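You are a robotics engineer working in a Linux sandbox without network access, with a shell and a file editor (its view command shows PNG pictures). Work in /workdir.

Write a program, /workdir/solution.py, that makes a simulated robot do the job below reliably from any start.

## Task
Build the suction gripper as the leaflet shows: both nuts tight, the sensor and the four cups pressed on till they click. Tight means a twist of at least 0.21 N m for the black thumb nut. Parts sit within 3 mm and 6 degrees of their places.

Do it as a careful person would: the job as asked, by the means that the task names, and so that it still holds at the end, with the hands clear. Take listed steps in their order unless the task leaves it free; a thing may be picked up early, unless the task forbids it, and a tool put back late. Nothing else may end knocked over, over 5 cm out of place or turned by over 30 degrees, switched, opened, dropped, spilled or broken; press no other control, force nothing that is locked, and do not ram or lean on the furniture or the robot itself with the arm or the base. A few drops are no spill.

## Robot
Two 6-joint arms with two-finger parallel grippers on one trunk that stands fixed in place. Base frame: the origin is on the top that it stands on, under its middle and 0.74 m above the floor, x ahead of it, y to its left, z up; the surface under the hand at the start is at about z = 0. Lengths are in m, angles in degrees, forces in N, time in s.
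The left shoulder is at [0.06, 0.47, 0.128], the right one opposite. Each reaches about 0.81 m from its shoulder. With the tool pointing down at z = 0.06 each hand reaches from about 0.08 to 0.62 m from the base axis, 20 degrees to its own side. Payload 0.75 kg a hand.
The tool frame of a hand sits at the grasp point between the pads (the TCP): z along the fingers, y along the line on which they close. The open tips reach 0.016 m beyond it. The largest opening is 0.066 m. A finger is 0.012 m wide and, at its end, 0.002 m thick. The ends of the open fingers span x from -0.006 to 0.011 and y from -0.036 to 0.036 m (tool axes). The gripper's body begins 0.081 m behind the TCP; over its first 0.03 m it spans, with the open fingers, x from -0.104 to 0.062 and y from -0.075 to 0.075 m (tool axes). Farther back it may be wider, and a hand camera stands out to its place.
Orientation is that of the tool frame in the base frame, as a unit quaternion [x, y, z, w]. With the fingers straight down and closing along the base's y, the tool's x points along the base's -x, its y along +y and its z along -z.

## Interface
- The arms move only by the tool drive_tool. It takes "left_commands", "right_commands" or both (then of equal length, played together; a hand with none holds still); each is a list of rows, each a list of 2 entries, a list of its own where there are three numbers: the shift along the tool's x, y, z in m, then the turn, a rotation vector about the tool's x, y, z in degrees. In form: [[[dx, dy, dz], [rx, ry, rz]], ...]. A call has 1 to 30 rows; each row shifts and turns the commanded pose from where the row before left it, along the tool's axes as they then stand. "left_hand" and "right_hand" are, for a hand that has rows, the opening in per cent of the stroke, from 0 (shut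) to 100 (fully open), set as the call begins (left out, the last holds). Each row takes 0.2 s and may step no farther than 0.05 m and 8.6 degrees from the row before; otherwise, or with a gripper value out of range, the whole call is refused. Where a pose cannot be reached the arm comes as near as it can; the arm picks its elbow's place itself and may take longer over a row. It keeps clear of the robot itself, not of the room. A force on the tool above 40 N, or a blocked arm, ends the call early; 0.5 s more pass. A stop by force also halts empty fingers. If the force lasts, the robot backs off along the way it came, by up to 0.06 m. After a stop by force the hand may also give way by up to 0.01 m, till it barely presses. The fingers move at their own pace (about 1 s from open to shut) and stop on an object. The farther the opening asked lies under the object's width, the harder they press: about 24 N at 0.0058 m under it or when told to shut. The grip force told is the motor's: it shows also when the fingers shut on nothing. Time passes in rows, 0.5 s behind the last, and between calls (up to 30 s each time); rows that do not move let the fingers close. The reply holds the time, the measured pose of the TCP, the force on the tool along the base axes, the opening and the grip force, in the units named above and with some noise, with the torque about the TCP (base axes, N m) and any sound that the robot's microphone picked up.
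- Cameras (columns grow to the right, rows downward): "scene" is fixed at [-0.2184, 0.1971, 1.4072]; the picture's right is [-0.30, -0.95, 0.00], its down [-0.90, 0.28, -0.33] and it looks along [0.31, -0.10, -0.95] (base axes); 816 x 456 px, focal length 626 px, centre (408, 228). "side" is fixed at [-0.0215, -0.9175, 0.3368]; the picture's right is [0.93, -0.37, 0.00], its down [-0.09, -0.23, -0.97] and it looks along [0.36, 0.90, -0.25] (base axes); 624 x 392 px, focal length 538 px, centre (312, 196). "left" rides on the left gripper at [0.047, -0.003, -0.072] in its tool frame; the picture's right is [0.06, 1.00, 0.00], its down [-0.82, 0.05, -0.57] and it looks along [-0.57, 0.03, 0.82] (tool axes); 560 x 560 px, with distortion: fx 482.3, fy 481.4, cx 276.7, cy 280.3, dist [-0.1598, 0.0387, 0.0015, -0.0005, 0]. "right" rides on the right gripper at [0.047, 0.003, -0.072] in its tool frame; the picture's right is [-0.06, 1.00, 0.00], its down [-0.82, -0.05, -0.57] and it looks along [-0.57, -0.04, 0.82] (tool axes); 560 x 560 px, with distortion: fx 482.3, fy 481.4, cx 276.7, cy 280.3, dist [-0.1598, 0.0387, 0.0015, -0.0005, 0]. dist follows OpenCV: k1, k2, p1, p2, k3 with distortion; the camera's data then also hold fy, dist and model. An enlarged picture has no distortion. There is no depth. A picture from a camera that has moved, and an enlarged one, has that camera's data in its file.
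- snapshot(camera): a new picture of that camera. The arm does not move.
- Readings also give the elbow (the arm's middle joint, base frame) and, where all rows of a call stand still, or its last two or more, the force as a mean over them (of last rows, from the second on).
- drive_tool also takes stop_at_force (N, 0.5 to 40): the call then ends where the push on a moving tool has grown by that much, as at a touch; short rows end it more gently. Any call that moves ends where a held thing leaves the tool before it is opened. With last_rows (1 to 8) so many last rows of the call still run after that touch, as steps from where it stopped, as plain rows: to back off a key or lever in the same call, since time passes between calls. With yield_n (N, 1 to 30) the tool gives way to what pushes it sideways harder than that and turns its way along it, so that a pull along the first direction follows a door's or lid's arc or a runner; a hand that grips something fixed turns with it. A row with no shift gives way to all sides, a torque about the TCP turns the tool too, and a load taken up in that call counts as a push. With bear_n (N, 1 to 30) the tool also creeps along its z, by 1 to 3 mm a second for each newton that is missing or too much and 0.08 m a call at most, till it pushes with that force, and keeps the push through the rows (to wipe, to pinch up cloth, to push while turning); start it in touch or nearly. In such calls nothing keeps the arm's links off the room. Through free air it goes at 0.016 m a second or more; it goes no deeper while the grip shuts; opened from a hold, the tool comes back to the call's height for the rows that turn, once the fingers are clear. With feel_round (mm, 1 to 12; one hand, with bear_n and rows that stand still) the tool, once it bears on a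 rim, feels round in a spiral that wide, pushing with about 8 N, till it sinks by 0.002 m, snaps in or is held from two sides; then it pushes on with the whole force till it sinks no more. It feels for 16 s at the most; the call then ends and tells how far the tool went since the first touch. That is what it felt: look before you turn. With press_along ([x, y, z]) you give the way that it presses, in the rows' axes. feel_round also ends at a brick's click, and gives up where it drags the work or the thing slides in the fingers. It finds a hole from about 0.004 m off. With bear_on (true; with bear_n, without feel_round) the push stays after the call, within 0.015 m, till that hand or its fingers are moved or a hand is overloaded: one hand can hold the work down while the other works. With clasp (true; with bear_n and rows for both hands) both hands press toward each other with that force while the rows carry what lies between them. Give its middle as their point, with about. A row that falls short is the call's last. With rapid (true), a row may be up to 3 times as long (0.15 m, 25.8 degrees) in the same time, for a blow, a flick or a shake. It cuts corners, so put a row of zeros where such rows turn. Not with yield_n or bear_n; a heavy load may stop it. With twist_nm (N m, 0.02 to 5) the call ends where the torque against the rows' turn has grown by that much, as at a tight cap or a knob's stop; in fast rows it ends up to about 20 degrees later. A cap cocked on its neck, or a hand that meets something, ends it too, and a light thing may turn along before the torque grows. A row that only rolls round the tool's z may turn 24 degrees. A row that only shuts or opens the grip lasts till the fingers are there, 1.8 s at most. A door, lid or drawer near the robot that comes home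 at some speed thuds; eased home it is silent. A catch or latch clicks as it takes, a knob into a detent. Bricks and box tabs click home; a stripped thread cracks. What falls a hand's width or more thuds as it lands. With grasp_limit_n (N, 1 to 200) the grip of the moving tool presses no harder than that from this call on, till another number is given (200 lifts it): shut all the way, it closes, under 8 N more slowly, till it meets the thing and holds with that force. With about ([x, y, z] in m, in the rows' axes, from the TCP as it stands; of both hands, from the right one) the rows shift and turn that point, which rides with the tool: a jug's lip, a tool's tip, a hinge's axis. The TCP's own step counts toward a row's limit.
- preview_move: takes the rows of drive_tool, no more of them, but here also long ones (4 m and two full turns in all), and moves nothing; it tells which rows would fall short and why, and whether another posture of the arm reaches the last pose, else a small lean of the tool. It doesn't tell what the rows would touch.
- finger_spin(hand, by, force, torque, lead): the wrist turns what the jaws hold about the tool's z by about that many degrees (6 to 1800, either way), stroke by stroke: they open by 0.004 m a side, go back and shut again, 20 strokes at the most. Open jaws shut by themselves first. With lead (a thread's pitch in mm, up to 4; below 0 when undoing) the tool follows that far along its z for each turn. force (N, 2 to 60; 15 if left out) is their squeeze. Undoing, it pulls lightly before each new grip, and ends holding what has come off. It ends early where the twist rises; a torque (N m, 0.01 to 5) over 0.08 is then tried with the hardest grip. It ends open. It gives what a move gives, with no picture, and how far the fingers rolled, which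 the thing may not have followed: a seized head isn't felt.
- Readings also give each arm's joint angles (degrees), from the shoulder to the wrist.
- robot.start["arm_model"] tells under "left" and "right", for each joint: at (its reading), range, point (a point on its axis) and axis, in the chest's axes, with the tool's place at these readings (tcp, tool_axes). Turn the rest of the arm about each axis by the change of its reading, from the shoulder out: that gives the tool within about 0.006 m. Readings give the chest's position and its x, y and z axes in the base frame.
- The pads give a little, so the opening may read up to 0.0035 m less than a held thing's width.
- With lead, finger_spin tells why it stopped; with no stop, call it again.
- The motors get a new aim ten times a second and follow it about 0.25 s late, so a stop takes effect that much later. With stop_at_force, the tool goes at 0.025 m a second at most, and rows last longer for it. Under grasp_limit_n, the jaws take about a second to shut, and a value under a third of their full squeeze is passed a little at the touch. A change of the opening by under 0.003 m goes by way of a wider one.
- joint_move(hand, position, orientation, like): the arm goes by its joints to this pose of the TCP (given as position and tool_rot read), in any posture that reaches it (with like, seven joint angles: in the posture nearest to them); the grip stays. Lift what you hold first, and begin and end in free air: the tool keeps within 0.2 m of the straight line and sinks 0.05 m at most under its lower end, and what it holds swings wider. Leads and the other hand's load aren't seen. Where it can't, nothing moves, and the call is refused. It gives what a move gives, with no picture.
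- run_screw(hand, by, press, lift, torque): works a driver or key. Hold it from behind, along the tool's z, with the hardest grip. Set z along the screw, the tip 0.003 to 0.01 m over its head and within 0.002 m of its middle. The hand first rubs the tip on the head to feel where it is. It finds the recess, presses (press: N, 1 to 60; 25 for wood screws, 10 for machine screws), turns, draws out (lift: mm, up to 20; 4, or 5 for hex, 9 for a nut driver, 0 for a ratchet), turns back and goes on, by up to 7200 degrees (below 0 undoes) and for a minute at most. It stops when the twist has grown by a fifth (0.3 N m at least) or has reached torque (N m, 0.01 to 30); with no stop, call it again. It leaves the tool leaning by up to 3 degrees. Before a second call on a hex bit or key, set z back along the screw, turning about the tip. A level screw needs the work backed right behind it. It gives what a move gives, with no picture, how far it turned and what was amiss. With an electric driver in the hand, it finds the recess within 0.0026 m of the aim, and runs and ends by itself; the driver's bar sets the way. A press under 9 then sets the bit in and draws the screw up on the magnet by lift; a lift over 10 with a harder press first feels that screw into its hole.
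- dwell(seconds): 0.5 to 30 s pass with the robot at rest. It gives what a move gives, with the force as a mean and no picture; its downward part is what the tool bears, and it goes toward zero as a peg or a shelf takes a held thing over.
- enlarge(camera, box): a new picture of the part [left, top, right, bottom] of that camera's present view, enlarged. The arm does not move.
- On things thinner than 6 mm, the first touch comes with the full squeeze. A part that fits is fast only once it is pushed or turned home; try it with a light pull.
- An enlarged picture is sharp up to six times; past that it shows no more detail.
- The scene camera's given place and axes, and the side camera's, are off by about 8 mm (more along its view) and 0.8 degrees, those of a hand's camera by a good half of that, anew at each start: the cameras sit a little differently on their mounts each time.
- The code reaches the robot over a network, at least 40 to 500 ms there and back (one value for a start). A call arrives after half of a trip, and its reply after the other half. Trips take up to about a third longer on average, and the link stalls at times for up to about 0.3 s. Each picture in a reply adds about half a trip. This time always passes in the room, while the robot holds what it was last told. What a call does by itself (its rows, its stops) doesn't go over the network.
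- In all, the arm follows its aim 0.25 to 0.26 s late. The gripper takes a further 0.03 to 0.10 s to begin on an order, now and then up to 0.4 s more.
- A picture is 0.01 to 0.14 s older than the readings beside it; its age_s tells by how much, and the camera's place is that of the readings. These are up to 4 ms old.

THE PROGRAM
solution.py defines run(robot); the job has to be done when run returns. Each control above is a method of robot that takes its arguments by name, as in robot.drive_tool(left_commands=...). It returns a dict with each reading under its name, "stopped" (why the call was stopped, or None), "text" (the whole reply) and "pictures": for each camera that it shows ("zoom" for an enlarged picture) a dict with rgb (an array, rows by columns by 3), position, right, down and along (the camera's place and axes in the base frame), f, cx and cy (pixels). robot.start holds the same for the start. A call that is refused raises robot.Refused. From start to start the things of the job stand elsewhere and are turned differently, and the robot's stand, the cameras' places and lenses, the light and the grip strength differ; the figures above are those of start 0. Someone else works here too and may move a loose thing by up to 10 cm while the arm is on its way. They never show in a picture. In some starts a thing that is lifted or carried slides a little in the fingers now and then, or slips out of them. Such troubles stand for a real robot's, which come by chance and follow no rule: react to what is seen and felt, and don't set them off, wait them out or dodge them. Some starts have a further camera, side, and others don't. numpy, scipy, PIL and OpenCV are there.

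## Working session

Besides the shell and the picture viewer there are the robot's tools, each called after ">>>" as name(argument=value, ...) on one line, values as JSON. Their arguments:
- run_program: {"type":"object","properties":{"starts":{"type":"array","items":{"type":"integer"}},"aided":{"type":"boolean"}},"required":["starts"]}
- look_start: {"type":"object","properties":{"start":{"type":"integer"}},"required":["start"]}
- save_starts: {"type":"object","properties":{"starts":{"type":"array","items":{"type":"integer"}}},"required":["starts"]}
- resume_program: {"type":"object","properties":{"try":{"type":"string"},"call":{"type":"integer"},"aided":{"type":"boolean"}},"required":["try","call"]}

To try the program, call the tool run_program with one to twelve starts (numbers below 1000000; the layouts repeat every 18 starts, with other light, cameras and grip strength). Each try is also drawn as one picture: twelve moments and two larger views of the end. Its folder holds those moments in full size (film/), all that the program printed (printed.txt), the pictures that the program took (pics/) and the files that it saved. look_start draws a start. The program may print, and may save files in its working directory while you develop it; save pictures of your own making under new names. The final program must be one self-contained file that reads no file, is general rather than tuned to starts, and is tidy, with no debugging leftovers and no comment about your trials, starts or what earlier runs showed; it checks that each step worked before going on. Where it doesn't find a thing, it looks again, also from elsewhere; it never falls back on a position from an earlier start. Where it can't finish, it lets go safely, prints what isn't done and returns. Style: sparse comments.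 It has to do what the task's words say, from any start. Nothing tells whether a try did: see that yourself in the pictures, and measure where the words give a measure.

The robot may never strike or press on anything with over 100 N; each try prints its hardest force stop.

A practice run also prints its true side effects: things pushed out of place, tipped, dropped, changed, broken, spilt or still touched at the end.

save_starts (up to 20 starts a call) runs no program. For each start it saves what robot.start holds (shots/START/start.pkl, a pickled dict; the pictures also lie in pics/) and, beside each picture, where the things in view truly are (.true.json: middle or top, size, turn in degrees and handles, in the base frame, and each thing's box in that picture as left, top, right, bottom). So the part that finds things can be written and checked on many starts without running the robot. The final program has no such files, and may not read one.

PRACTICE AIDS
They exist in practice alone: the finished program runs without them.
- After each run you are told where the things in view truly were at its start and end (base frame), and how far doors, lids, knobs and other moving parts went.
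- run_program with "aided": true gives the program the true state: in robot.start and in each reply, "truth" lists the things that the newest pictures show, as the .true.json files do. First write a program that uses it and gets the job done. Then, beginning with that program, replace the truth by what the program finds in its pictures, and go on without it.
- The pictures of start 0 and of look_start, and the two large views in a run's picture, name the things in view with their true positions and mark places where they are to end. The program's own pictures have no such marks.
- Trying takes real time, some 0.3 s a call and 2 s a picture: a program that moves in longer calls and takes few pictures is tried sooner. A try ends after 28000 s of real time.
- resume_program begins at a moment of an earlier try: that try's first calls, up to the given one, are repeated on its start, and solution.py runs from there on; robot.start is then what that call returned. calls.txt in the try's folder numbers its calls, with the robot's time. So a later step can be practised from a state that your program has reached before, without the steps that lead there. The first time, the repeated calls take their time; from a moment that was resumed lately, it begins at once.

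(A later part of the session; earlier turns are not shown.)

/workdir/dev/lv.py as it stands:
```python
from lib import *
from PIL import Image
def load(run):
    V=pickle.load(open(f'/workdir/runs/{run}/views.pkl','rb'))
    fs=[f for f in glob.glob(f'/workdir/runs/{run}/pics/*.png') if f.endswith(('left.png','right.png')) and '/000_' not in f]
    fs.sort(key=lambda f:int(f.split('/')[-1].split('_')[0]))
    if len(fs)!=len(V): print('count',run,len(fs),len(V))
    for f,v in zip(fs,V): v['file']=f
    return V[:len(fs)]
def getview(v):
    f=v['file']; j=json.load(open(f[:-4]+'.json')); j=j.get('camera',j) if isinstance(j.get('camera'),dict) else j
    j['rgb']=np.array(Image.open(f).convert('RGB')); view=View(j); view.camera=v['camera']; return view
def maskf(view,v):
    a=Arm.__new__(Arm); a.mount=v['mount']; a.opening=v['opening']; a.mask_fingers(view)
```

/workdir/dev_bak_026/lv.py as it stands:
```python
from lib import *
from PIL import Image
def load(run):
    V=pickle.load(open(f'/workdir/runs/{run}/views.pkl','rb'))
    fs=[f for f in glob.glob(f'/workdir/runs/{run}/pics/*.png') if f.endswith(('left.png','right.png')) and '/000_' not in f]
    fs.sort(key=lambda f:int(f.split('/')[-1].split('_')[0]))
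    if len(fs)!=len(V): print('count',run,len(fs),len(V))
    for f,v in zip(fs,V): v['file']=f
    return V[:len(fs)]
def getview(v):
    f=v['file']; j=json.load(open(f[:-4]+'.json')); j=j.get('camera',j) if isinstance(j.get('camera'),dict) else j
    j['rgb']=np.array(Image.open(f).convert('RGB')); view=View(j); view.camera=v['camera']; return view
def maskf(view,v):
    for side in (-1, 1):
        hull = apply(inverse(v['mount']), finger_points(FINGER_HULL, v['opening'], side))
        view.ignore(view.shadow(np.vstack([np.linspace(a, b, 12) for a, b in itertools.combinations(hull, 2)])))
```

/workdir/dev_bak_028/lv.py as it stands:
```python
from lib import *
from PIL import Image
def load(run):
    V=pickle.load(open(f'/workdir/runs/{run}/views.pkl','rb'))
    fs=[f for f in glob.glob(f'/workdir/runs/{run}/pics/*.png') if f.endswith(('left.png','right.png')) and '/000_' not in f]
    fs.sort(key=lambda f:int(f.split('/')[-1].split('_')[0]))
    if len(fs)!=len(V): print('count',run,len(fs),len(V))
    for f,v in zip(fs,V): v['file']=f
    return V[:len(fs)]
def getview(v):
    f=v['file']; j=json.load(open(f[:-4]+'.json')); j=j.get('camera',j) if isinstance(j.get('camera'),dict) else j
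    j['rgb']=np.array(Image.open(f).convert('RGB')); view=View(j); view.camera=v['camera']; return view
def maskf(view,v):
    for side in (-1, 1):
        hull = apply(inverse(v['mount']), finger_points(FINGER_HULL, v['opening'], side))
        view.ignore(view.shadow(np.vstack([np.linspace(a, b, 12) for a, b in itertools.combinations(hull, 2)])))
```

```bash
cd /workdir/dev; cat p9_job.py
```

```text
# ---------------------------------------------------------------- the job

RELAY_COST = 2.5
CLEAR = 40 * MM
TIGHT = 0.21
PINCHED = 26 * MM
FINGERTIP = (4.6, 0, 17)


def prices(reaches):
    return np.array([reach.cost + reach.grip.cost / 2 if reach else np.inf for reach in reaches])


def cheapest(reaches, what):
    if not any(reaches):
        raise Trouble("no way to reach " + what)
    return reaches[prices(reaches).argmin()]


class Job(Cell):
    def build(self):
        self.set_up()
        self.explore()
        for step in self.steps:
            while not all(seat.done for seat in step):
                stock = [part.middle() for part in self.loose if part.kind is step[0].kind] or [np.zeros(3)]
                self.complete(max((seat for seat in step if not seat.done),
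                                  key=lambda seat: np.linalg.norm(self.place(seat)[:3, 3] - np.mean(stock, 0))))

    def complete(self, seat):
        for attempt in range(7):
            try:
                if attempt:
                    self.recover()
                if not seat.filled:
                    self.clear_under(seat)
                    self.fit(self.fetch(seat), seat)
                if seat.kind not in CLICKING or self.unlatched():
                    self.review(seat)
                if seat.kind is NUT:
                    self.screw_down(seat)
                self.secure(seat)
                seat.done = True
                return
            except (Trouble, ValueError, self.robot.Refused) as trouble:
                reason = trouble
                for arm in self.arms:
                    arm.shunned += [] if arm.goal is None else [arm.goal]
        raise Hopeless("%s: %s" % (seat.kind.name, reason))

    def place(self, seat):
        return self.body() @ seat.pose()

    def reaches(self, kind, T, grips, without=None, focus=None, arms=None):
        rooms = [self.room(arm, without) for arm in arms or self.arms]
        return [room.reach(kind, T, grip, focus) for room in rooms for grip in grips]

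    def plan(self, seat, parts):
        """Chooses a part and a way to take it; also tells how to set it down, if it cannot go straight to the seat."""
        kind = seat.kind
        ends = prices(self.reaches(kind, self.place(seat), kind.grips, focus=self.body()[:3, 3]))
        ends += np.tile(kind.fitting_costs, 2)
        picks = [self.reaches(kind, part.T, kind.grips, part) for part in parts]
        taking = np.array([prices(pick) + 2 * part.failures for part, pick in zip(parts, picks)])
        part = parts[taking.min(1).argmin()]
        stops, risks, onward, via = [], [], ends, np.full((1, len(ends)), np.inf)
        for slant in kind.leans[kind.leans < 2]:
            if (taking + onward).min() < taking.min() + ends.min() + RELAY_COST * (1 + (slant > 0)) + 0.5:
                break
            for spot, attitude in itertools.product(self.free_spots(part), kind.attitudes(8)):
                if attitude[0] == slant:
                    stops.append(self.reaches(kind, kind.resting(spot, *attitude), kind.grips))
                    risks.append(RELAY_COST + 1.5 * (slant > 0))
            table = np.array([prices(stop) for stop in stops]).reshape(-1, len(ends))
            for _ in range(3 * bool(stops)):
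                via = table + ((table + onward).min(1) + risks)[:, None]
                onward = np.minimum(ends, via.min(0))
        index, hold = np.unravel_index((taking + onward).argmin(), taking.shape)
        if not np.isfinite(taking[index, hold] + onward[hold]):
            return parts[index], None, None
        return parts[index], picks[index][hold], stops[via[:, hold].argmin()][hold] if onward[hold] < ends[hold] else None

    def fetch(self, seat):
        """Gets a part into a hand that can take it to the seat, by way of the table if need be."""
        kind = seat.kind
        for _ in range(9):
            parts = [part for part in self.loose if part.kind is kind] or self.search(kind)
            part, pick, _ = self.plan(seat, parts)
            if not self.inspect(part, pick and pick.arm) or part.kind is not kind:
                continue
            _, pick, drop = self.plan(seat, [part])
            if not pick:
                self.make_room(part)
            elif self.grasp(part, pick):
                if not drop:
                    return pick.arm
                self.put(drop)
        raise Trouble("could not get hold of one")

    def move_aside(self, part):
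        """Takes a part to a roomy place; tells whether there was a way to take it."""
        if part not in self.loose or not self.inspect(part):
            return False
        picks = self.reaches(part.kind, part.T, part.kind.grips, part)
        if any(picks):
            pick = cheapest(picks, "it")
            if self.grasp(part, pick):
                self.set_aside(pick.arm)
        return any(picks)

    def make_room(self, part):
        others = sorted((other for other in self.loose if other is not part), key=lambda other: other.gap(part.middle()))
        if not any(self.move_aside(other) for other in others if other.gap(part.middle()) < 0.09):
            raise Trouble("no room to take it")

    def clear_under(self, seat):
        """Moves away the small parts that a cross arm would stand over."""
        if seat.kind is CROSS_ARM:
            roof = spatial.cKDTree(apply(self.place(seat), CROSS_ARM.model.skin)[:, :2])
            for part in list(self.loose):
                if part.kind is not CROSS_ARM and roof.query(apply(part.T, part.kind.model.skin)[:, :2])[0].min() < 20 * MM:
                    self.move_aside(part)

    def grasp(self, part, reach):
        """Takes a part up; tells False if it is no longer where it was seen."""
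        arm, kind, point = reach.arm, part.kind, reach.grip.point
        part.failures += 1
        self.move(arm, arm.joints(shift(*CLEAR * reach.way) @ reach.tool), reach.opening)
        view = arm.mask_fingers(arm.view())
        match = fit_on_table(view, kind.model, part.T @ reach.spin, solids_of(self.things(part)), 2.5, 4)
        if match.support < 0.26 or match.x @ match.x > 20:
            return False
        tool = match.T @ inverse(reach.grip.G)
        if reach.way[2] > 0.99:
            arm.approach(tool, point, 20 * MM, 1.5 * MM)
        else:
            arm.line(shift(*22 * MM * reach.way) @ tool, 6 * MM)
            arm.settle(shift(*22 * MM * reach.way) @ tool, point, 0, 1.5 * MM)
        arm.stroke(tool, point, 1.5 * MM * reach.way, 3 * MM, learn=0.5)
        if np.linalg.norm(arm.settle(tool, point, 0, 1 * MM, tries=4)) > 4.5 * MM:
            self.draw_back(arm, reach.way)
            raise Trouble("something is in the way of the fingers")
        arm.relax(3, opening=0, grasp_limit_n=200)
        if not -4.5 * MM < arm.opening - reach.grip.width < 2 * MM:
            self.let_go(arm, reach.opening, reach.way)
            raise Trouble("the fingers did not close on it")
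        self.loose.remove(part)
        arm.grip = reach.grip
        arm.held = Part(kind, arm.squared(inverse(arm.tool()) @ match.T))
        self.draw_back(arm, reach.way)
        self.check_hold(arm, arm.view())
        return True

    def draw_back(self, arm, way=Z, length=CLEAR):
        if way[2] > 0.99:
            arm.stroke(arm.tool(), PAD, length * way, 4 * MM)
        else:
            arm.line(shift(*length * way) @ arm.tool(), 4 * MM)

    def let_go(self, arm, opening, way=Z):
        arm.rest(2, opening=opening)
        arm.held = None
        self.draw_back(arm, way)

    def check_hold(self, arm, view):
        if arm.opening < arm.grip.width / 3:
            raise Trouble("it has slipped out")
        if not arm.see_held(view):
            raise Trouble("it has shifted in the fingers")

    def put(self, reach):
        """Sets the held part on the table."""
        arm, kind, T = reach.arm, reach.arm.held.kind, reach.tool @ reach.grip.G
        self.move(arm, arm.joints(shift(*CLEAR * reach.way) @ reach.tool))
        arm.see_held(arm.view())
        tool = T @ inverse(arm.held.T)
        arm.approach(tool, PAD, 6 * MM, 2.5 * MM)
        arm.stroke(tool, PAD, -1.5 * MM * Z, 1.5 * MM)
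        self.loose.append(Part(kind, T))
        self.let_go(arm, reach.opening, reach.way)

    def set_aside(self, arm):
        kind = arm.held.kind
        spots = self.free_spots(Part(kind, arm.tool() @ arm.held.T))
        for grip, slant in itertools.product((arm.grip._replace(G=arm.held.T), arm.grip), kind.leans):
            drops = [drop for spot in spots for attitude in kind.attitudes(8) if attitude[0] == slant
                     for drop in self.reaches(kind, kind.resting(spot, *attitude), [grip], arms=[arm])]
            if any(drops):
                arm.held.T = grip.G
                return self.put(cheapest(drops, "the table"))
        raise Trouble("no place to set it down")

    def sight(self, arm, seat, free=True):
        """Measures the held part and the seat in one picture; gives the seat's pose, or None."""
        view = arm.view()
        self.check_hold(arm, view)
        arm.mask_fingers(view)
        match = self.calibration.observe(arm, view, arm.in_hand(), learn=free)
        return arm.camera() @ match.T @ seat.pose() if match.good else None

    def fit(self, arm, seat):
        """Takes the held part to its seat, slides it on, and presses it if it is one that clicks."""
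        kind, latched = seat.kind, self.ear.latched
        reach = cheapest(self.reaches(kind, self.place(seat), [arm.grip._replace(G=arm.held.T)],
                                      focus=self.body()[:3, 3], arms=[arm]), "its seat")
        over = arm.joints(shift(z=kind.travel + 25 * MM) @ reach.tool)
        self.move(arm, self.room(arm).raised(over, reach.tool[2, 3] + 0.15 - seat.pose()[2, 3]))
        self.calibration.loosen(1 * MM, 0.7 * DEG)
        T = self.sight(arm, seat)
        if T is None:
            raise Trouble("the body is not where it was")

        def look(free):
            seen = self.sight(arm, seat, free)
            T[:] = T if seen is None else seen

        def goal(height=0.0):
            return shift(z=height) @ T @ reach.spin @ inverse(arm.held.T)

        def foot():
            return (arm.held.T @ inverse(reach.spin))[:3, 3]

        def miss():
            return apply(arm.tool(), foot()) - T[:3, 3]

        def reached(depth):
            return self.ear.latched > latched or miss()[2] < kind.travel - depth and np.hypot(*miss()[:2]) < 5 * MM

        def sink(depth, least):
            if not reached(least):
                arm.stroke(goal(), foot(), (kind.travel - depth) * Z, 1.5 * MM)
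                if kind is SPRING:
                    look(False)
            if not reached(least):
                arm.feel_round(4 * MM)
                if self.ear.latched == latched:
                    look(False)
            return reached(least)

        upright_at = 27 * MM * (kind is SPRING)
        for _ in range(5):
            arm.approach(goal(upright_at), foot(), kind.travel - upright_at + 14 * MM, 2.5 * MM)
            look(True)
            arm.stroke(goal(), foot(), (kind.travel + 4 * MM) * Z, learn=0.5)
            arm.settle(goal(), foot(), kind.travel + 4 * MM, 0.55 * MM)
            if all(sink(*stage) for stage in kind.stages):
                break
            self.draw_back(arm, length=max(kind.travel - miss()[2], 0) + 18 * MM)
        else:
            raise Trouble("it does not go on")
        if kind in (CROSS_ARM, SPRING):
            arm.stroke(goal(), foot(), (2 if kind is SPRING else -2) * MM * Z, 2 * MM)
        if kind is CROSS_ARM:
            for angle in (2, -2, 3.5, -3.5):
                if miss()[2] > 2.5 * MM:
                    arm.stroke(nudge(goal(), np.r_[0, 0, 0, Z * angle * DEG], T[:3, 3]), foot(), -2 * MM * Z)
        self.fill(seat)
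        self.last_seen[kind] = T[:3, 3] * (1, 1, 0)
        if kind in CLICKING:
            self.press_till_click(arm, foot(), (6, 9, 11.5, 14))
        self.let_go(arm, reach.opening)

    def unlatched(self):
        return sum(seat.filled and seat.kind in CLICKING for seat in self.seats) > self.ear.latched

    def press_till_click(self, arm, point, forces):
        latched, start = self.ear.latched, apply(arm.tool(), point)
        for force in forces:
            if self.unlatched() and self.ear.latched == latched and np.linalg.norm(apply(arm.tool(), point) - start) < 6 * MM:
                arm.press(force, point)

    def secure(self, seat):
        """Presses on the parts that click, the nearest first, till each one has clicked and stayed."""
        for other in sorted(self.seats, key=lambda other: np.linalg.norm((other.pose() - seat.pose())[:3, 3])):
            if other.filled and other.kind in CLICKING and self.unlatched():
                self.push_home(other)
        if self.unlatched():
            raise Trouble("no click")

    def push_home(self, seat):
        """Presses on a part's top with the shut fingers."""
        pokes = grips(0, seat.kind.height / MM, range(-40, 41, 10), FINGERTIP)
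        reach = cheapest(self.reaches(seat.kind, shift(z=4 * MM) @ self.place(seat), pokes, focus=self.body()[:3, 3]), "its top")
        arm, point = reach.arm, reach.grip.point
        self.move(arm, arm.joints(shift(z=30 * MM) @ reach.tool), 0)
        view = arm.mask_fingers(arm.view())
        self.calibration.observe(arm, view)
        tool = self.place(seat) @ reach.spin @ inverse(reach.grip.G)
        arm.approach(tool, point, 4 * MM, 1 * MM)
        arm.stroke(tool, point, -3 * MM * Z)
        self.press_till_click(arm, point, (5, 8, 11, 14, 17, 20))
        self.draw_back(arm)

    def measure(self, seat, view, body, lift=0.0):
        """The pose of a seat's part in the body's frame, if it shows there; body is the body's pose in the view."""
        others = self.assembly(other for other in self.seats if other.filled and other is not seat)
        T = body @ shift(z=lift) @ seat.pose()
        modes = np.kron(np.eye(2), T[:3, :3]) * (0.8, 0.8, 3, 1.5, 1.5, 2) * POSE_UNITS
        match = locate(view, seat.kind.model, T, modes, others.solids.moved(body))
        return inverse(body) @ match.T if match.support > 0.27 else None

    def review(self, seat, screwed=False):
        """Checks by a picture that a part sits in its seat; a nut may stand higher till it is screwed down."""
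        lift, play = (4 * MM, 6.5) if seat.kind is NUT and not screwed else (0, 5 if seat.kind is SPRING else 3)
        looks = 0
        for swing in (0, 60, -60, 120, -120):
            self.calibration.loosen(3 * MM, 2 * DEG)
            top = apply(self.place(seat), (seat.kind.height + 14 * MM) * Z)
            arm = min(self.arms, key=lambda arm: np.linalg.norm(top - arm.shoulder))
            arm, view = self.look_at(top, 0.17, [arm], azimuth=bearing(top - arm.shoulder) + swing * DEG, tilt=18 * DEG)
            body = self.calibration.observe(arm, view)
            looks += body.good
            T = self.measure(seat, view, body.T, lift) if body.good else None
            if T is not None and (np.abs(difference(T, shift(z=lift) @ seat.pose())) < (3, 3, play, 6, 6, 6) * POSE_UNITS).all():
                if seat.kind is CROSS_ARM:
                    seat.offset = upright(T, seat.offset[2, 3])
                    self.fill(seat)
                return
        if looks < 3:
            raise Trouble("the body is not where it was")
        self.fill(seat, False)
        raise Trouble("it is not in its seat")

    def centre_on(self, arm, T):
        """Finds the nut near T and brings the tool onto its axis, with the open fingers round its head."""
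        view = arm.mask_fingers(arm.view())
        for across in (1.5, 7):
            match = max((fit_on_table(view, KNOB, pose(about_z(a * DEG), T[:3, 3]), Solids(), across, 6) for a in (0, 15)),
                        key=lambda match: match.score)
            if match.support > 0.35:
                break
        else:
            raise Trouble("the nut is out of sight")
        point = 11 * MM * Z
        R = turn(np.cross(arm.tool()[:3, 2], -Z)) @ arm.tool()[:3, :3]
        tool = pose(R, match.T[:3, 3] + 11.5 * MM * Z - R @ point)
        gap = np.abs(difference(tool, arm.tool()))
        if gap[2] > 10 * MM:
            arm.approach(tool, point, 2 * MM, 1 * MM)
        elif (gap > np.repeat([2, 1.2], 3) * POSE_UNITS).any():
            arm.stroke(tool, point, learn=0.5)
        arm.settle(tool, point, 0, 0.8 * MM, 1.5 * MM, tries=5)
        return match.T

    def spin(self, arm, pace, idle):
        """Turns the pinched nut on by one stroke, noting the twist of its free run; tells whether it resists."""
        for _ in range(3):
            reply = arm.roll(min(90 * DEG, 135 * DEG - arm.q[5]), pace, twist_nm=0.12)
            if reply["stopped"] or arm.twist > np.median(idle) + 0.15 or arm.opening < PINCHED:
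                return True
            idle.append(arm.twist)
        return False

    def tighten(self, arm, friction):
        """Twists on in small steps; tells whether the nut has borne well over what makes it tight."""
        twists = [0] * 5
        while len(twists) < 27 and arm.opening > PINCHED:
            arm.roll(1.5 * DEG)
            twists.append(arm.twist - friction)
            if np.mean(twists[-2:]) > 1.45 * TIGHT or np.mean(twists[-6:]) > 1.2 * TIGHT:
                return True
            if len(twists) > 14 and np.mean(twists[-4:]) < 0.3 * TIGHT:
                break
        return False

    def screw_down(self, seat):
        """Spins a nut down stroke by stroke and tightens it."""
        T = shift(z=5 * MM) @ self.place(seat)
        self.fill(seat, False)
        reaches = self.reaches(NUT, T, NUT.grips[:1], focus=self.body()[:3, 3])
        self.fill(seat)
        reach = cheapest(reaches, "the nut")
        arm, loose, idle = reach.arm, 44 * MM, [0.05]
        self.move(arm, np.r_[arm.joints(shift(z=27 * MM) @ reach.tool)[:5], -135 * DEG], loose)
        self.calibration.loosen(4 * MM, 4 * DEG)
        bottom, down = self.place(seat)[2, 3], np.array([0, 1, 0, 0, 0, 0])
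        for _ in range(18):
            T = self.centre_on(arm, T)
            rest = T[2, 3] - bottom
            arm.send([arm.lead(arm.q + down * 0.25 * DEG * (rest > 6.9 * MM), down)] * 4, opening=0, grasp_limit_n=200)
            start = arm.q[5]
            if self.spin(arm, (20 if rest > 2.2 * MM else 7) * DEG, idle) and arm.opening > PINCHED:
                if rest > 3.5 * MM:
                    arm.roll(max(start - arm.q[5], -120 * DEG))
                elif self.tighten(arm, max(np.median(idle), 0.04)):
                    break
            if arm.opening > PINCHED:
                arm.send([arm.lead(arm.q, -down)] * 2, opening=loose)
            else:
                self.let_go(arm, loose)
            arm.roll(-45 * DEG * ((arm.q[5] + 160 * DEG) // (45 * DEG)))
        else:
            raise Trouble("the nut does not get tight")
        self.let_go(arm, loose)
        self.review(seat, screwed=True)
        self.review(min(self.steps[0], key=lambda under: abs(under.offset[0, 3] - seat.offset[0, 3])))

    def recover(self):
        """Gets the hands clear and empty, and makes sure where the body stands."""
        for arm in self.arms:
            self.free_hand(arm)
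        self.find_body()
        while self.dropped:
            self.survey(*self.look_at(self.dropped.pop(), 0.3))

    def free_hand(self, arm):
        arm.rest(opening=None if arm.held or arm.opening < 3 * MM else arm.opening + 8 * MM)
        if arm.held and arm.opening < arm.grip.width / 3:
            self.dropped.append(arm.tool()[:3, 3] * (1, 1, 0))
            self.last_seen[arm.held.kind], arm.held = self.dropped[-1], None
        if self.room(arm).slack(arm.q, arm.opening) < 10 * MM:
            self.draw_back(arm)
        if arm.held:
            self.set_aside(arm)

    def find_body(self):
        for attempt in range(4):
            if attempt:
                self.park()
                x, y, yaw = self.calibration.x[-3:]
                seen = scan([self.scene()], self.calibration.model, (x - 0.13, x + 0.13), (y - 0.13, y + 0.13),
                            yaw + np.arange(-90, 90, 4) * DEG, 4 * MM)[0][1]
                self.calibration.x[-3:] = *seen[:2, 3], bearing(seen[:3, 0])
            self.calibration.loosen(*((18 * MM, 3 * DEG) if attempt else (5 * MM, 4 * DEG)))
            arm, view = self.look_at(self.body()[:3, 3] + 0.08 * Z, 0.25, tilt=8 * attempt * DEG)
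            if self.calibration.observe(arm, view).good:
                return
        raise Trouble("the body is not to be found")

    def finish(self):
        """Leaves the hands empty and clear, and tells what is not done."""
        for arm in self.arms if self.calibration else ():
            try:
                self.free_hand(arm)
                self.travel(arm, self.parking(arm))
            except (Trouble, self.robot.Refused) as trouble:
                print("The %s hand is not parked: %s" % (arm.name, trouble))
        left = collections.Counter(seat.kind.name for seat in self.seats if not (seat.done and seat.filled))
        print("Not done: " + ", ".join("%d x %s" % (n, name) for name, n in left.items()) if left else "Done.")


def run(robot):
    job = Job(robot)
    try:
        job.build()
    except Exception as trouble:
        print("Stopped:", trouble)
    job.finish()
```

```bash
cd /workdir/dev; cat sv.py; python3 sv.py 030_start83 40 66 3 420; ls /workdir/runs/030_start83/pics | head -20
```

```text
# sv.py run t0 t1 cols size: sheet of hand views between two clocks
from lv import *
from util import sheet
run,a,b,cols,size=sys.argv[1],float(sys.argv[2]),float(sys.argv[3]),int(sys.argv[4]),int(sys.argv[5])
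ims=[]
for v in load(run):
    if a<=v['clock']<=b:
        im=cv2.resize(np.array(Image.open(v['file']).convert('RGB')),(size,size),interpolation=cv2.INTER_AREA); cv2.putText(im,f"{v['clock']} {v['arm']}",(3,14),0,0.5,(255,255,255),1); ims.append(im)
sheet(ims,'a',min(cols,len(ims)))
000_left.json
000_left.png
000_right.json
000_right.png
000_scene.json
000_scene.png
000_side.json
000_side.png
003_scene.json
003_scene.png
006_left.json
006_left.png
008_left.json
008_left.png
011_left.json
011_left.png
013_left.json
013_left.png
016_left.json
016_left.png
```

View /workdir/pics/a.png

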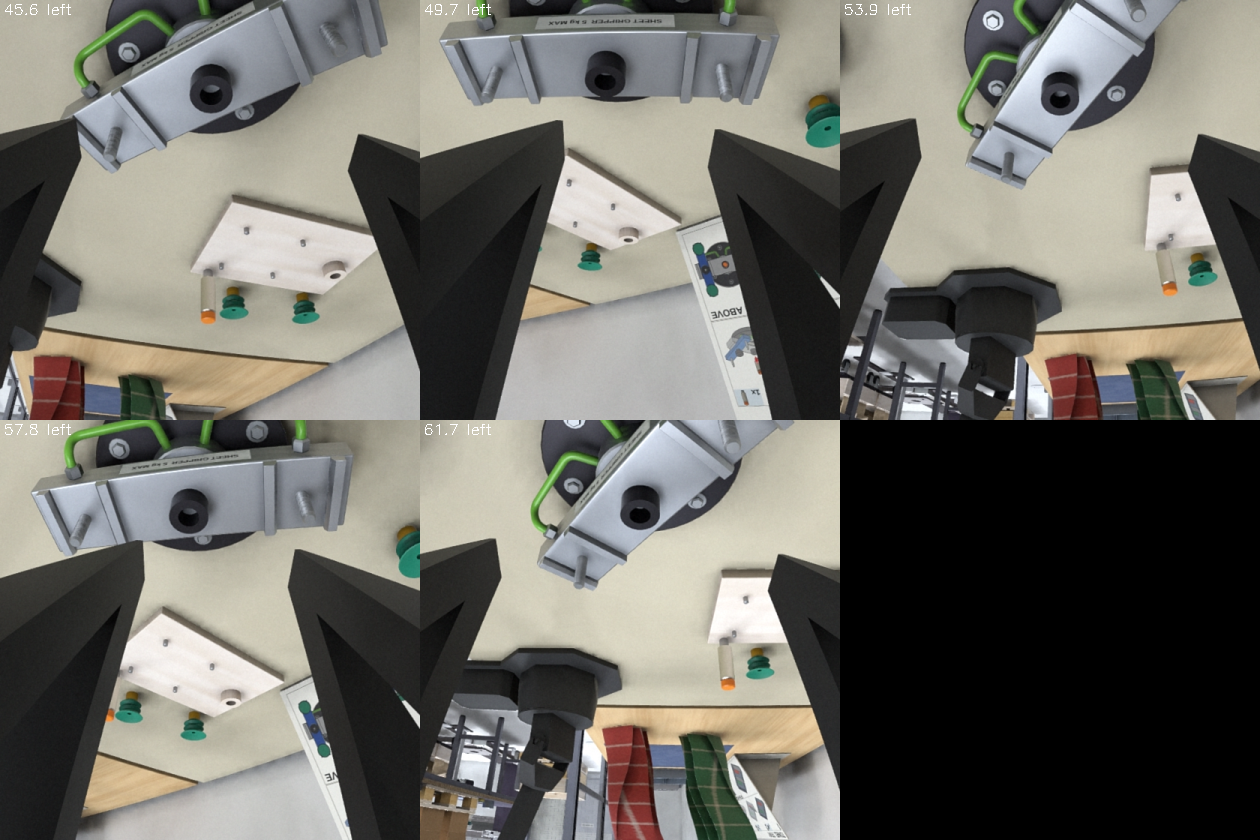

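```bash
cd /workdir/dev; cat lv.py; cat d_log.py; cat /workdir/runs/030_start83/calls.txt | head -50 | cut -c1-220
```

```text
from lib import *
from PIL import Image
def load(run):
    V=pickle.load(open(f'/workdir/runs/{run}/views.pkl','rb'))
    fs=[f for f in glob.glob(f'/workdir/runs/{run}/pics/*.png') if f.endswith(('left.png','right.png')) and '/000_' not in f]
    fs.sort(key=lambda f:int(f.split('/')[-1].split('_')[0]))
    if len(fs)!=len(V): print('count',run,len(fs),len(V))
    for f,v in zip(fs,V): v['file']=f
    return V[:len(fs)]
def getview(v):
    f=v['file']; j=json.load(open(f[:-4]+'.json')); j=j.get('camera',j) if isinstance(j.get('camera'),dict) else j
    j['rgb']=np.array(Image.open(f).convert('RGB')); view=View(j); view.camera=v['camera']; return view
def maskf(view,v):
    a=Arm.__new__(Arm); a.mount=v['mount']; a.opening=v['opening']; a.mask_fingers(view)


import pickle, glob, time, traceback, sys, io
np.set_printoptions(suppress=True, linewidth=200, precision=1)
D=dict(clock=0.0,calls=0,depth=0,T=None,views=[],replies=[],truth=[],stats=collections.Counter())
CAP=3300
LOG=open('log.txt','w')
def say(*a): print(f"{D['clock']:6.1f}"+' '*(1+D['depth']),*a,file=LOG,flush=True)
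def show(x):
    if isinstance(x,Part): return f"{x.kind.name}@{(x.middle()/MM).round()} lean {lean(x.T)/DEG:.0f}"
    if isinstance(x,Seat): return f"seat:{x.kind.name}{(x.pose()[:2,3]/MM).round()}"
    if isinstance(x,Reach): return f"<{x.arm.name} grip {x.grip.angle/DEG:.0f} cost {x.cost:.1f} tilt {180-lean(x.tool)/DEG:.0f} at {(x.tool[:3,3]/MM).round()} lean {lean(x.tool@x.grip.G)/DEG:.0f} way {x.way[2]:.1f}>"
    if isinstance(x,Arm): return x.name
    if isinstance(x,Kind): return x.name
    if isinstance(x,Match): return f"M({x.support:.2f},{x.count},{x.x@x.x:.0f},{getattr(x,'good','')})"
    if isinstance(x,(tuple,list)): return '('+', '.join(map(show,x))+')' if len(x)<5 else '[..]'
    if isinstance(x,np.ndarray): return str((x[:3,3] if x.ndim==2 else x)/MM)
    if isinstance(x,View): return 'view'
    return str(x)
def traced(cls,name,before=True,after=None):
    f=getattr(cls,name)
    def g(self,*a,**k):
        if before: say(name,*map(show,a))
        D['depth']+=1; t=time.process_time()
        try: r=f(self,*a,**k)
        except Exception as e:
            if not getattr(e,'said',0):
                e.said=1; say('!!',name,repr(e),[f'{x.name}:{x.lineno}' for x in traceback.extract_tb(e.__traceback__) if x.name!='g'][-3:])
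                if not(name=='look_at'): D['stats'][str(e)[:30]]+=1
            raise
        finally: D['depth']-=1
        if after: after(self,r,*a,**k)
        elif r is not None: say('=',name,show(r),f'{time.process_time()-t:.0f}s')
        return r
    setattr(cls,name,g)
traced(Job,'build',False)
for n in 'fetch plan inspect grasp put set_aside fit review screw_down push_home recover search make_room move_aside find_body set_up finish tighten'.split(): traced(Job,n)
traced(Job,'explore',after=lambda s,r:(say('loose',*map(show,sorted(s.loose,key=lambda p:p.kind.name))),say('boards',[(T[:2,3]/MM,round(bearing(T[:3,0])/DEG)) for m,T in s.boards]),D['stats'].update({'found%d'%len(s.loose):1})))
traced(Job,'look_at',False,lambda *a,**k:0); traced(Job,'travel',False,lambda *a,**k:0)
traced(Job,'sight',False,lambda s,r,*a,**k:D.update(T=r.copy() if r is not None else D['T']))
traced(Job,'let_go',False,lambda s,r,*a:D.update(T=None))
traced(Job,'measure',False,lambda s,r,seat,*a:say('measure',show(D['match']),None if r is None else difference(r,seat.pose())/POSE_UNITS))
traced(Job,'centre_on',False,lambda s,r,arm,T:say('nut',r[:3,3]/MM,'off',(apply(arm.tool(),11*MM*Z)-r[:3,3])/MM,[(t['centre'],t['yaw']) for t in D['seen'] if 'body' in t['name']]))
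traced(Job,'grasp',False,lambda s,r,p,reach:r and say('held',round(reach.arm.opening/MM,1),difference(reach.arm.held.T,reach.grip.G)/POSE_UNITS))
traced(Calibration,'observe',False,lambda s,r,*a,**k:say('observe',show(r)))
def foot(name):
    def after(a,r,*x,**k):
        if D['T'] is not None and a.held:
            W=a.tool()@a.held.T; f=min((W[:3,3],apply(W,a.held.kind.height*Z)),key=lambda p:p[2])
            say(name,(f-D['T'][:3,3])/MM-a.held.kind.travel/MM*Z,f'lean {min(lean(W),np.pi-lean(W))/DEG:.1f}',x[0] if name=='press' else '')
            if name=='feel_round': D['stats']['feel '+a.held.kind.name]+=1
    return after
for n in('stroke','settle','feel_round','press'): traced(Arm,n,False,foot(n))
traced(Arm,'roll',False,lambda a,r,ang,pace=1,**k:(k or abs(ang)<0.03) and say('r',round(ang/DEG),a.twist,round(a.opening/MM,1)))
_see=Arm.see_held
def see_held(a,v):
    T=a.held.T; r=_see(a,v); say('in hand',r,show(D['match']),difference(a.held.T,T)/POSE_UNITS); return r
Arm.see_held=see_held
_locate=locate
def locate(*a):
    D['match']=m=_locate(*a); return m
_view=Arm.view
def view(a):
    v=_view(a); D['views'].append(dict(call=D['calls'],clock=D['clock'],arm=a.name,q=a.q,opening=a.opening,camera=v.camera,mount=a.mount,held=a.held and (a.held.kind.name,a.held.T),truth=D['truth'])); return v
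Arm.view=view
class Spy:
    def __init__(s,r): s.r=r; s.start=r.start; s.Refused=r.Refused
    def __getattr__(s,k):
        def f(**a):
            if D['clock']>CAP and not D.get('capped'): D['capped']=1; raise Hopeless('CAP')
            r=getattr(s.r,k)(**a); D['calls']+=1; D['clock']=r.get('clock',D['clock']); D['truth']=r.get('truth',[]); D['seen']=D['truth'] or D.get('seen',[])
            if r.get('heard'): say('heard',r['heard'])
            if r.get('stopped'): say('stopped',r['stopped'][:70], 'twist_nm' in a and (r['left_torque'][2],r['right_torque'][2]) or '')
            if k!='snapshot': D['replies'].append((D['calls'],k,{x:(len(y) if 'commands' in x else y) for x,y in a.items()},{x:y for x,y in r.items() if x not in('text','pictures','truth')}))
            return r
        return f
class Saver(pickle.Pickler):
    def persistent_id(s,o):
        if isinstance(o,Spy): return 'robot'
        if isinstance(o,(type,Model,Kind)):
            for k,v in globals().items():
                if v is o: return k
class Loader(pickle.Unpickler):
    def persistent_load(s,k): return D['robot'] if k=='robot' else globals()[k]
_complete=Job.complete
def complete(s,seat):
    s.robot.dwell(seconds=0.5); Saver(open(f"state_{D['clock']:.2f}.pkl",'wb')).dump((s.__dict__,D['calls'])); say('=====',show(seat),'call',D['calls']); _complete(s,seat)
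Job.complete=complete
_run=run
def run(robot):
    say({k:v for k,v in __import__('os').environ.items() if 'THREAD' in k},cv2.getNumThreads())
    D['robot']=spy=Spy(robot); t=time.process_time()
    if robot.start['clock']>1:
        state,D['calls']=Loader(open(sorted(glob.glob(f"/workdir/runs/*/state_{robot.start['clock']:.2f}.pkl"))[-1],'rb')).load()
        Job.set_up=Job.explore=lambda s:0; Job.__init__=lambda s,r:s.__dict__.update(state)
    try: _run(spy)
    except Exception: say(traceback.format_exc()); print('CRASH',traceback.format_exc()[-300:])
    finally: pickle.dump(D['views'],open('views.pkl','wb')); pickle.dump(D['replies'],open('replies.pkl','wb')); print(dict(D['stats']),f'cpu {time.process_time()-t:.0f}',__import__('resource').getrusage(0).ru_maxrss//1024)
1 1.2 s joint_move
2 3.3 s joint_move
3 3.5 s snapshot
4 14.8 s drive_tool
5 14.9 s snapshot
6 19.6 s drive_tool
7 19.7 s snapshot
8 25.8 s drive_tool
9 26.0 s snapshot
10 30.8 s drive_tool
11 30.9 s snapshot
12 35.1 s drive_tool
13 35.3 s snapshot
14 39.0 s drive_tool
15 39.2 s snapshot
16 45.6 s drive_tool
17 45.8 s snapshot
18 49.7 s drive_tool
19 49.9 s snapshot
20 53.9 s drive_tool
21 54.1 s snapshot
22 57.8 s drive_tool
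23 58.0 s snapshot
24 61.7 s drive_tool
25 61.9 s snapshot
26 66.6 s drive_tool
27 67.5 s joint_move
28 70.6 s drive_tool
29 70.8 s snapshot
30 79.6 s drive_tool
31 80.6 s joint_move
32 84.3 s drive_tool
33 84.4 s snapshot
34 88.3 s drive_tool
35 88.5 s snapshot
36 92.7 s drive_tool
37 92.8 s snapshot
38 96.4 s drive_tool
39 96.5 s snapshot
40 100.2 s drive_tool
41 100.4 s snapshot
42 103.4 s drive_tool
43 103.5 s snapshot
44 110.0 s drive_tool
45 110.2 s snapshot
46 113.9 s drive_tool
47 114.1 s snapshot
48 118.0 s drive_tool
49 118.2 s snapshot
50 121.8 s drive_tool
```

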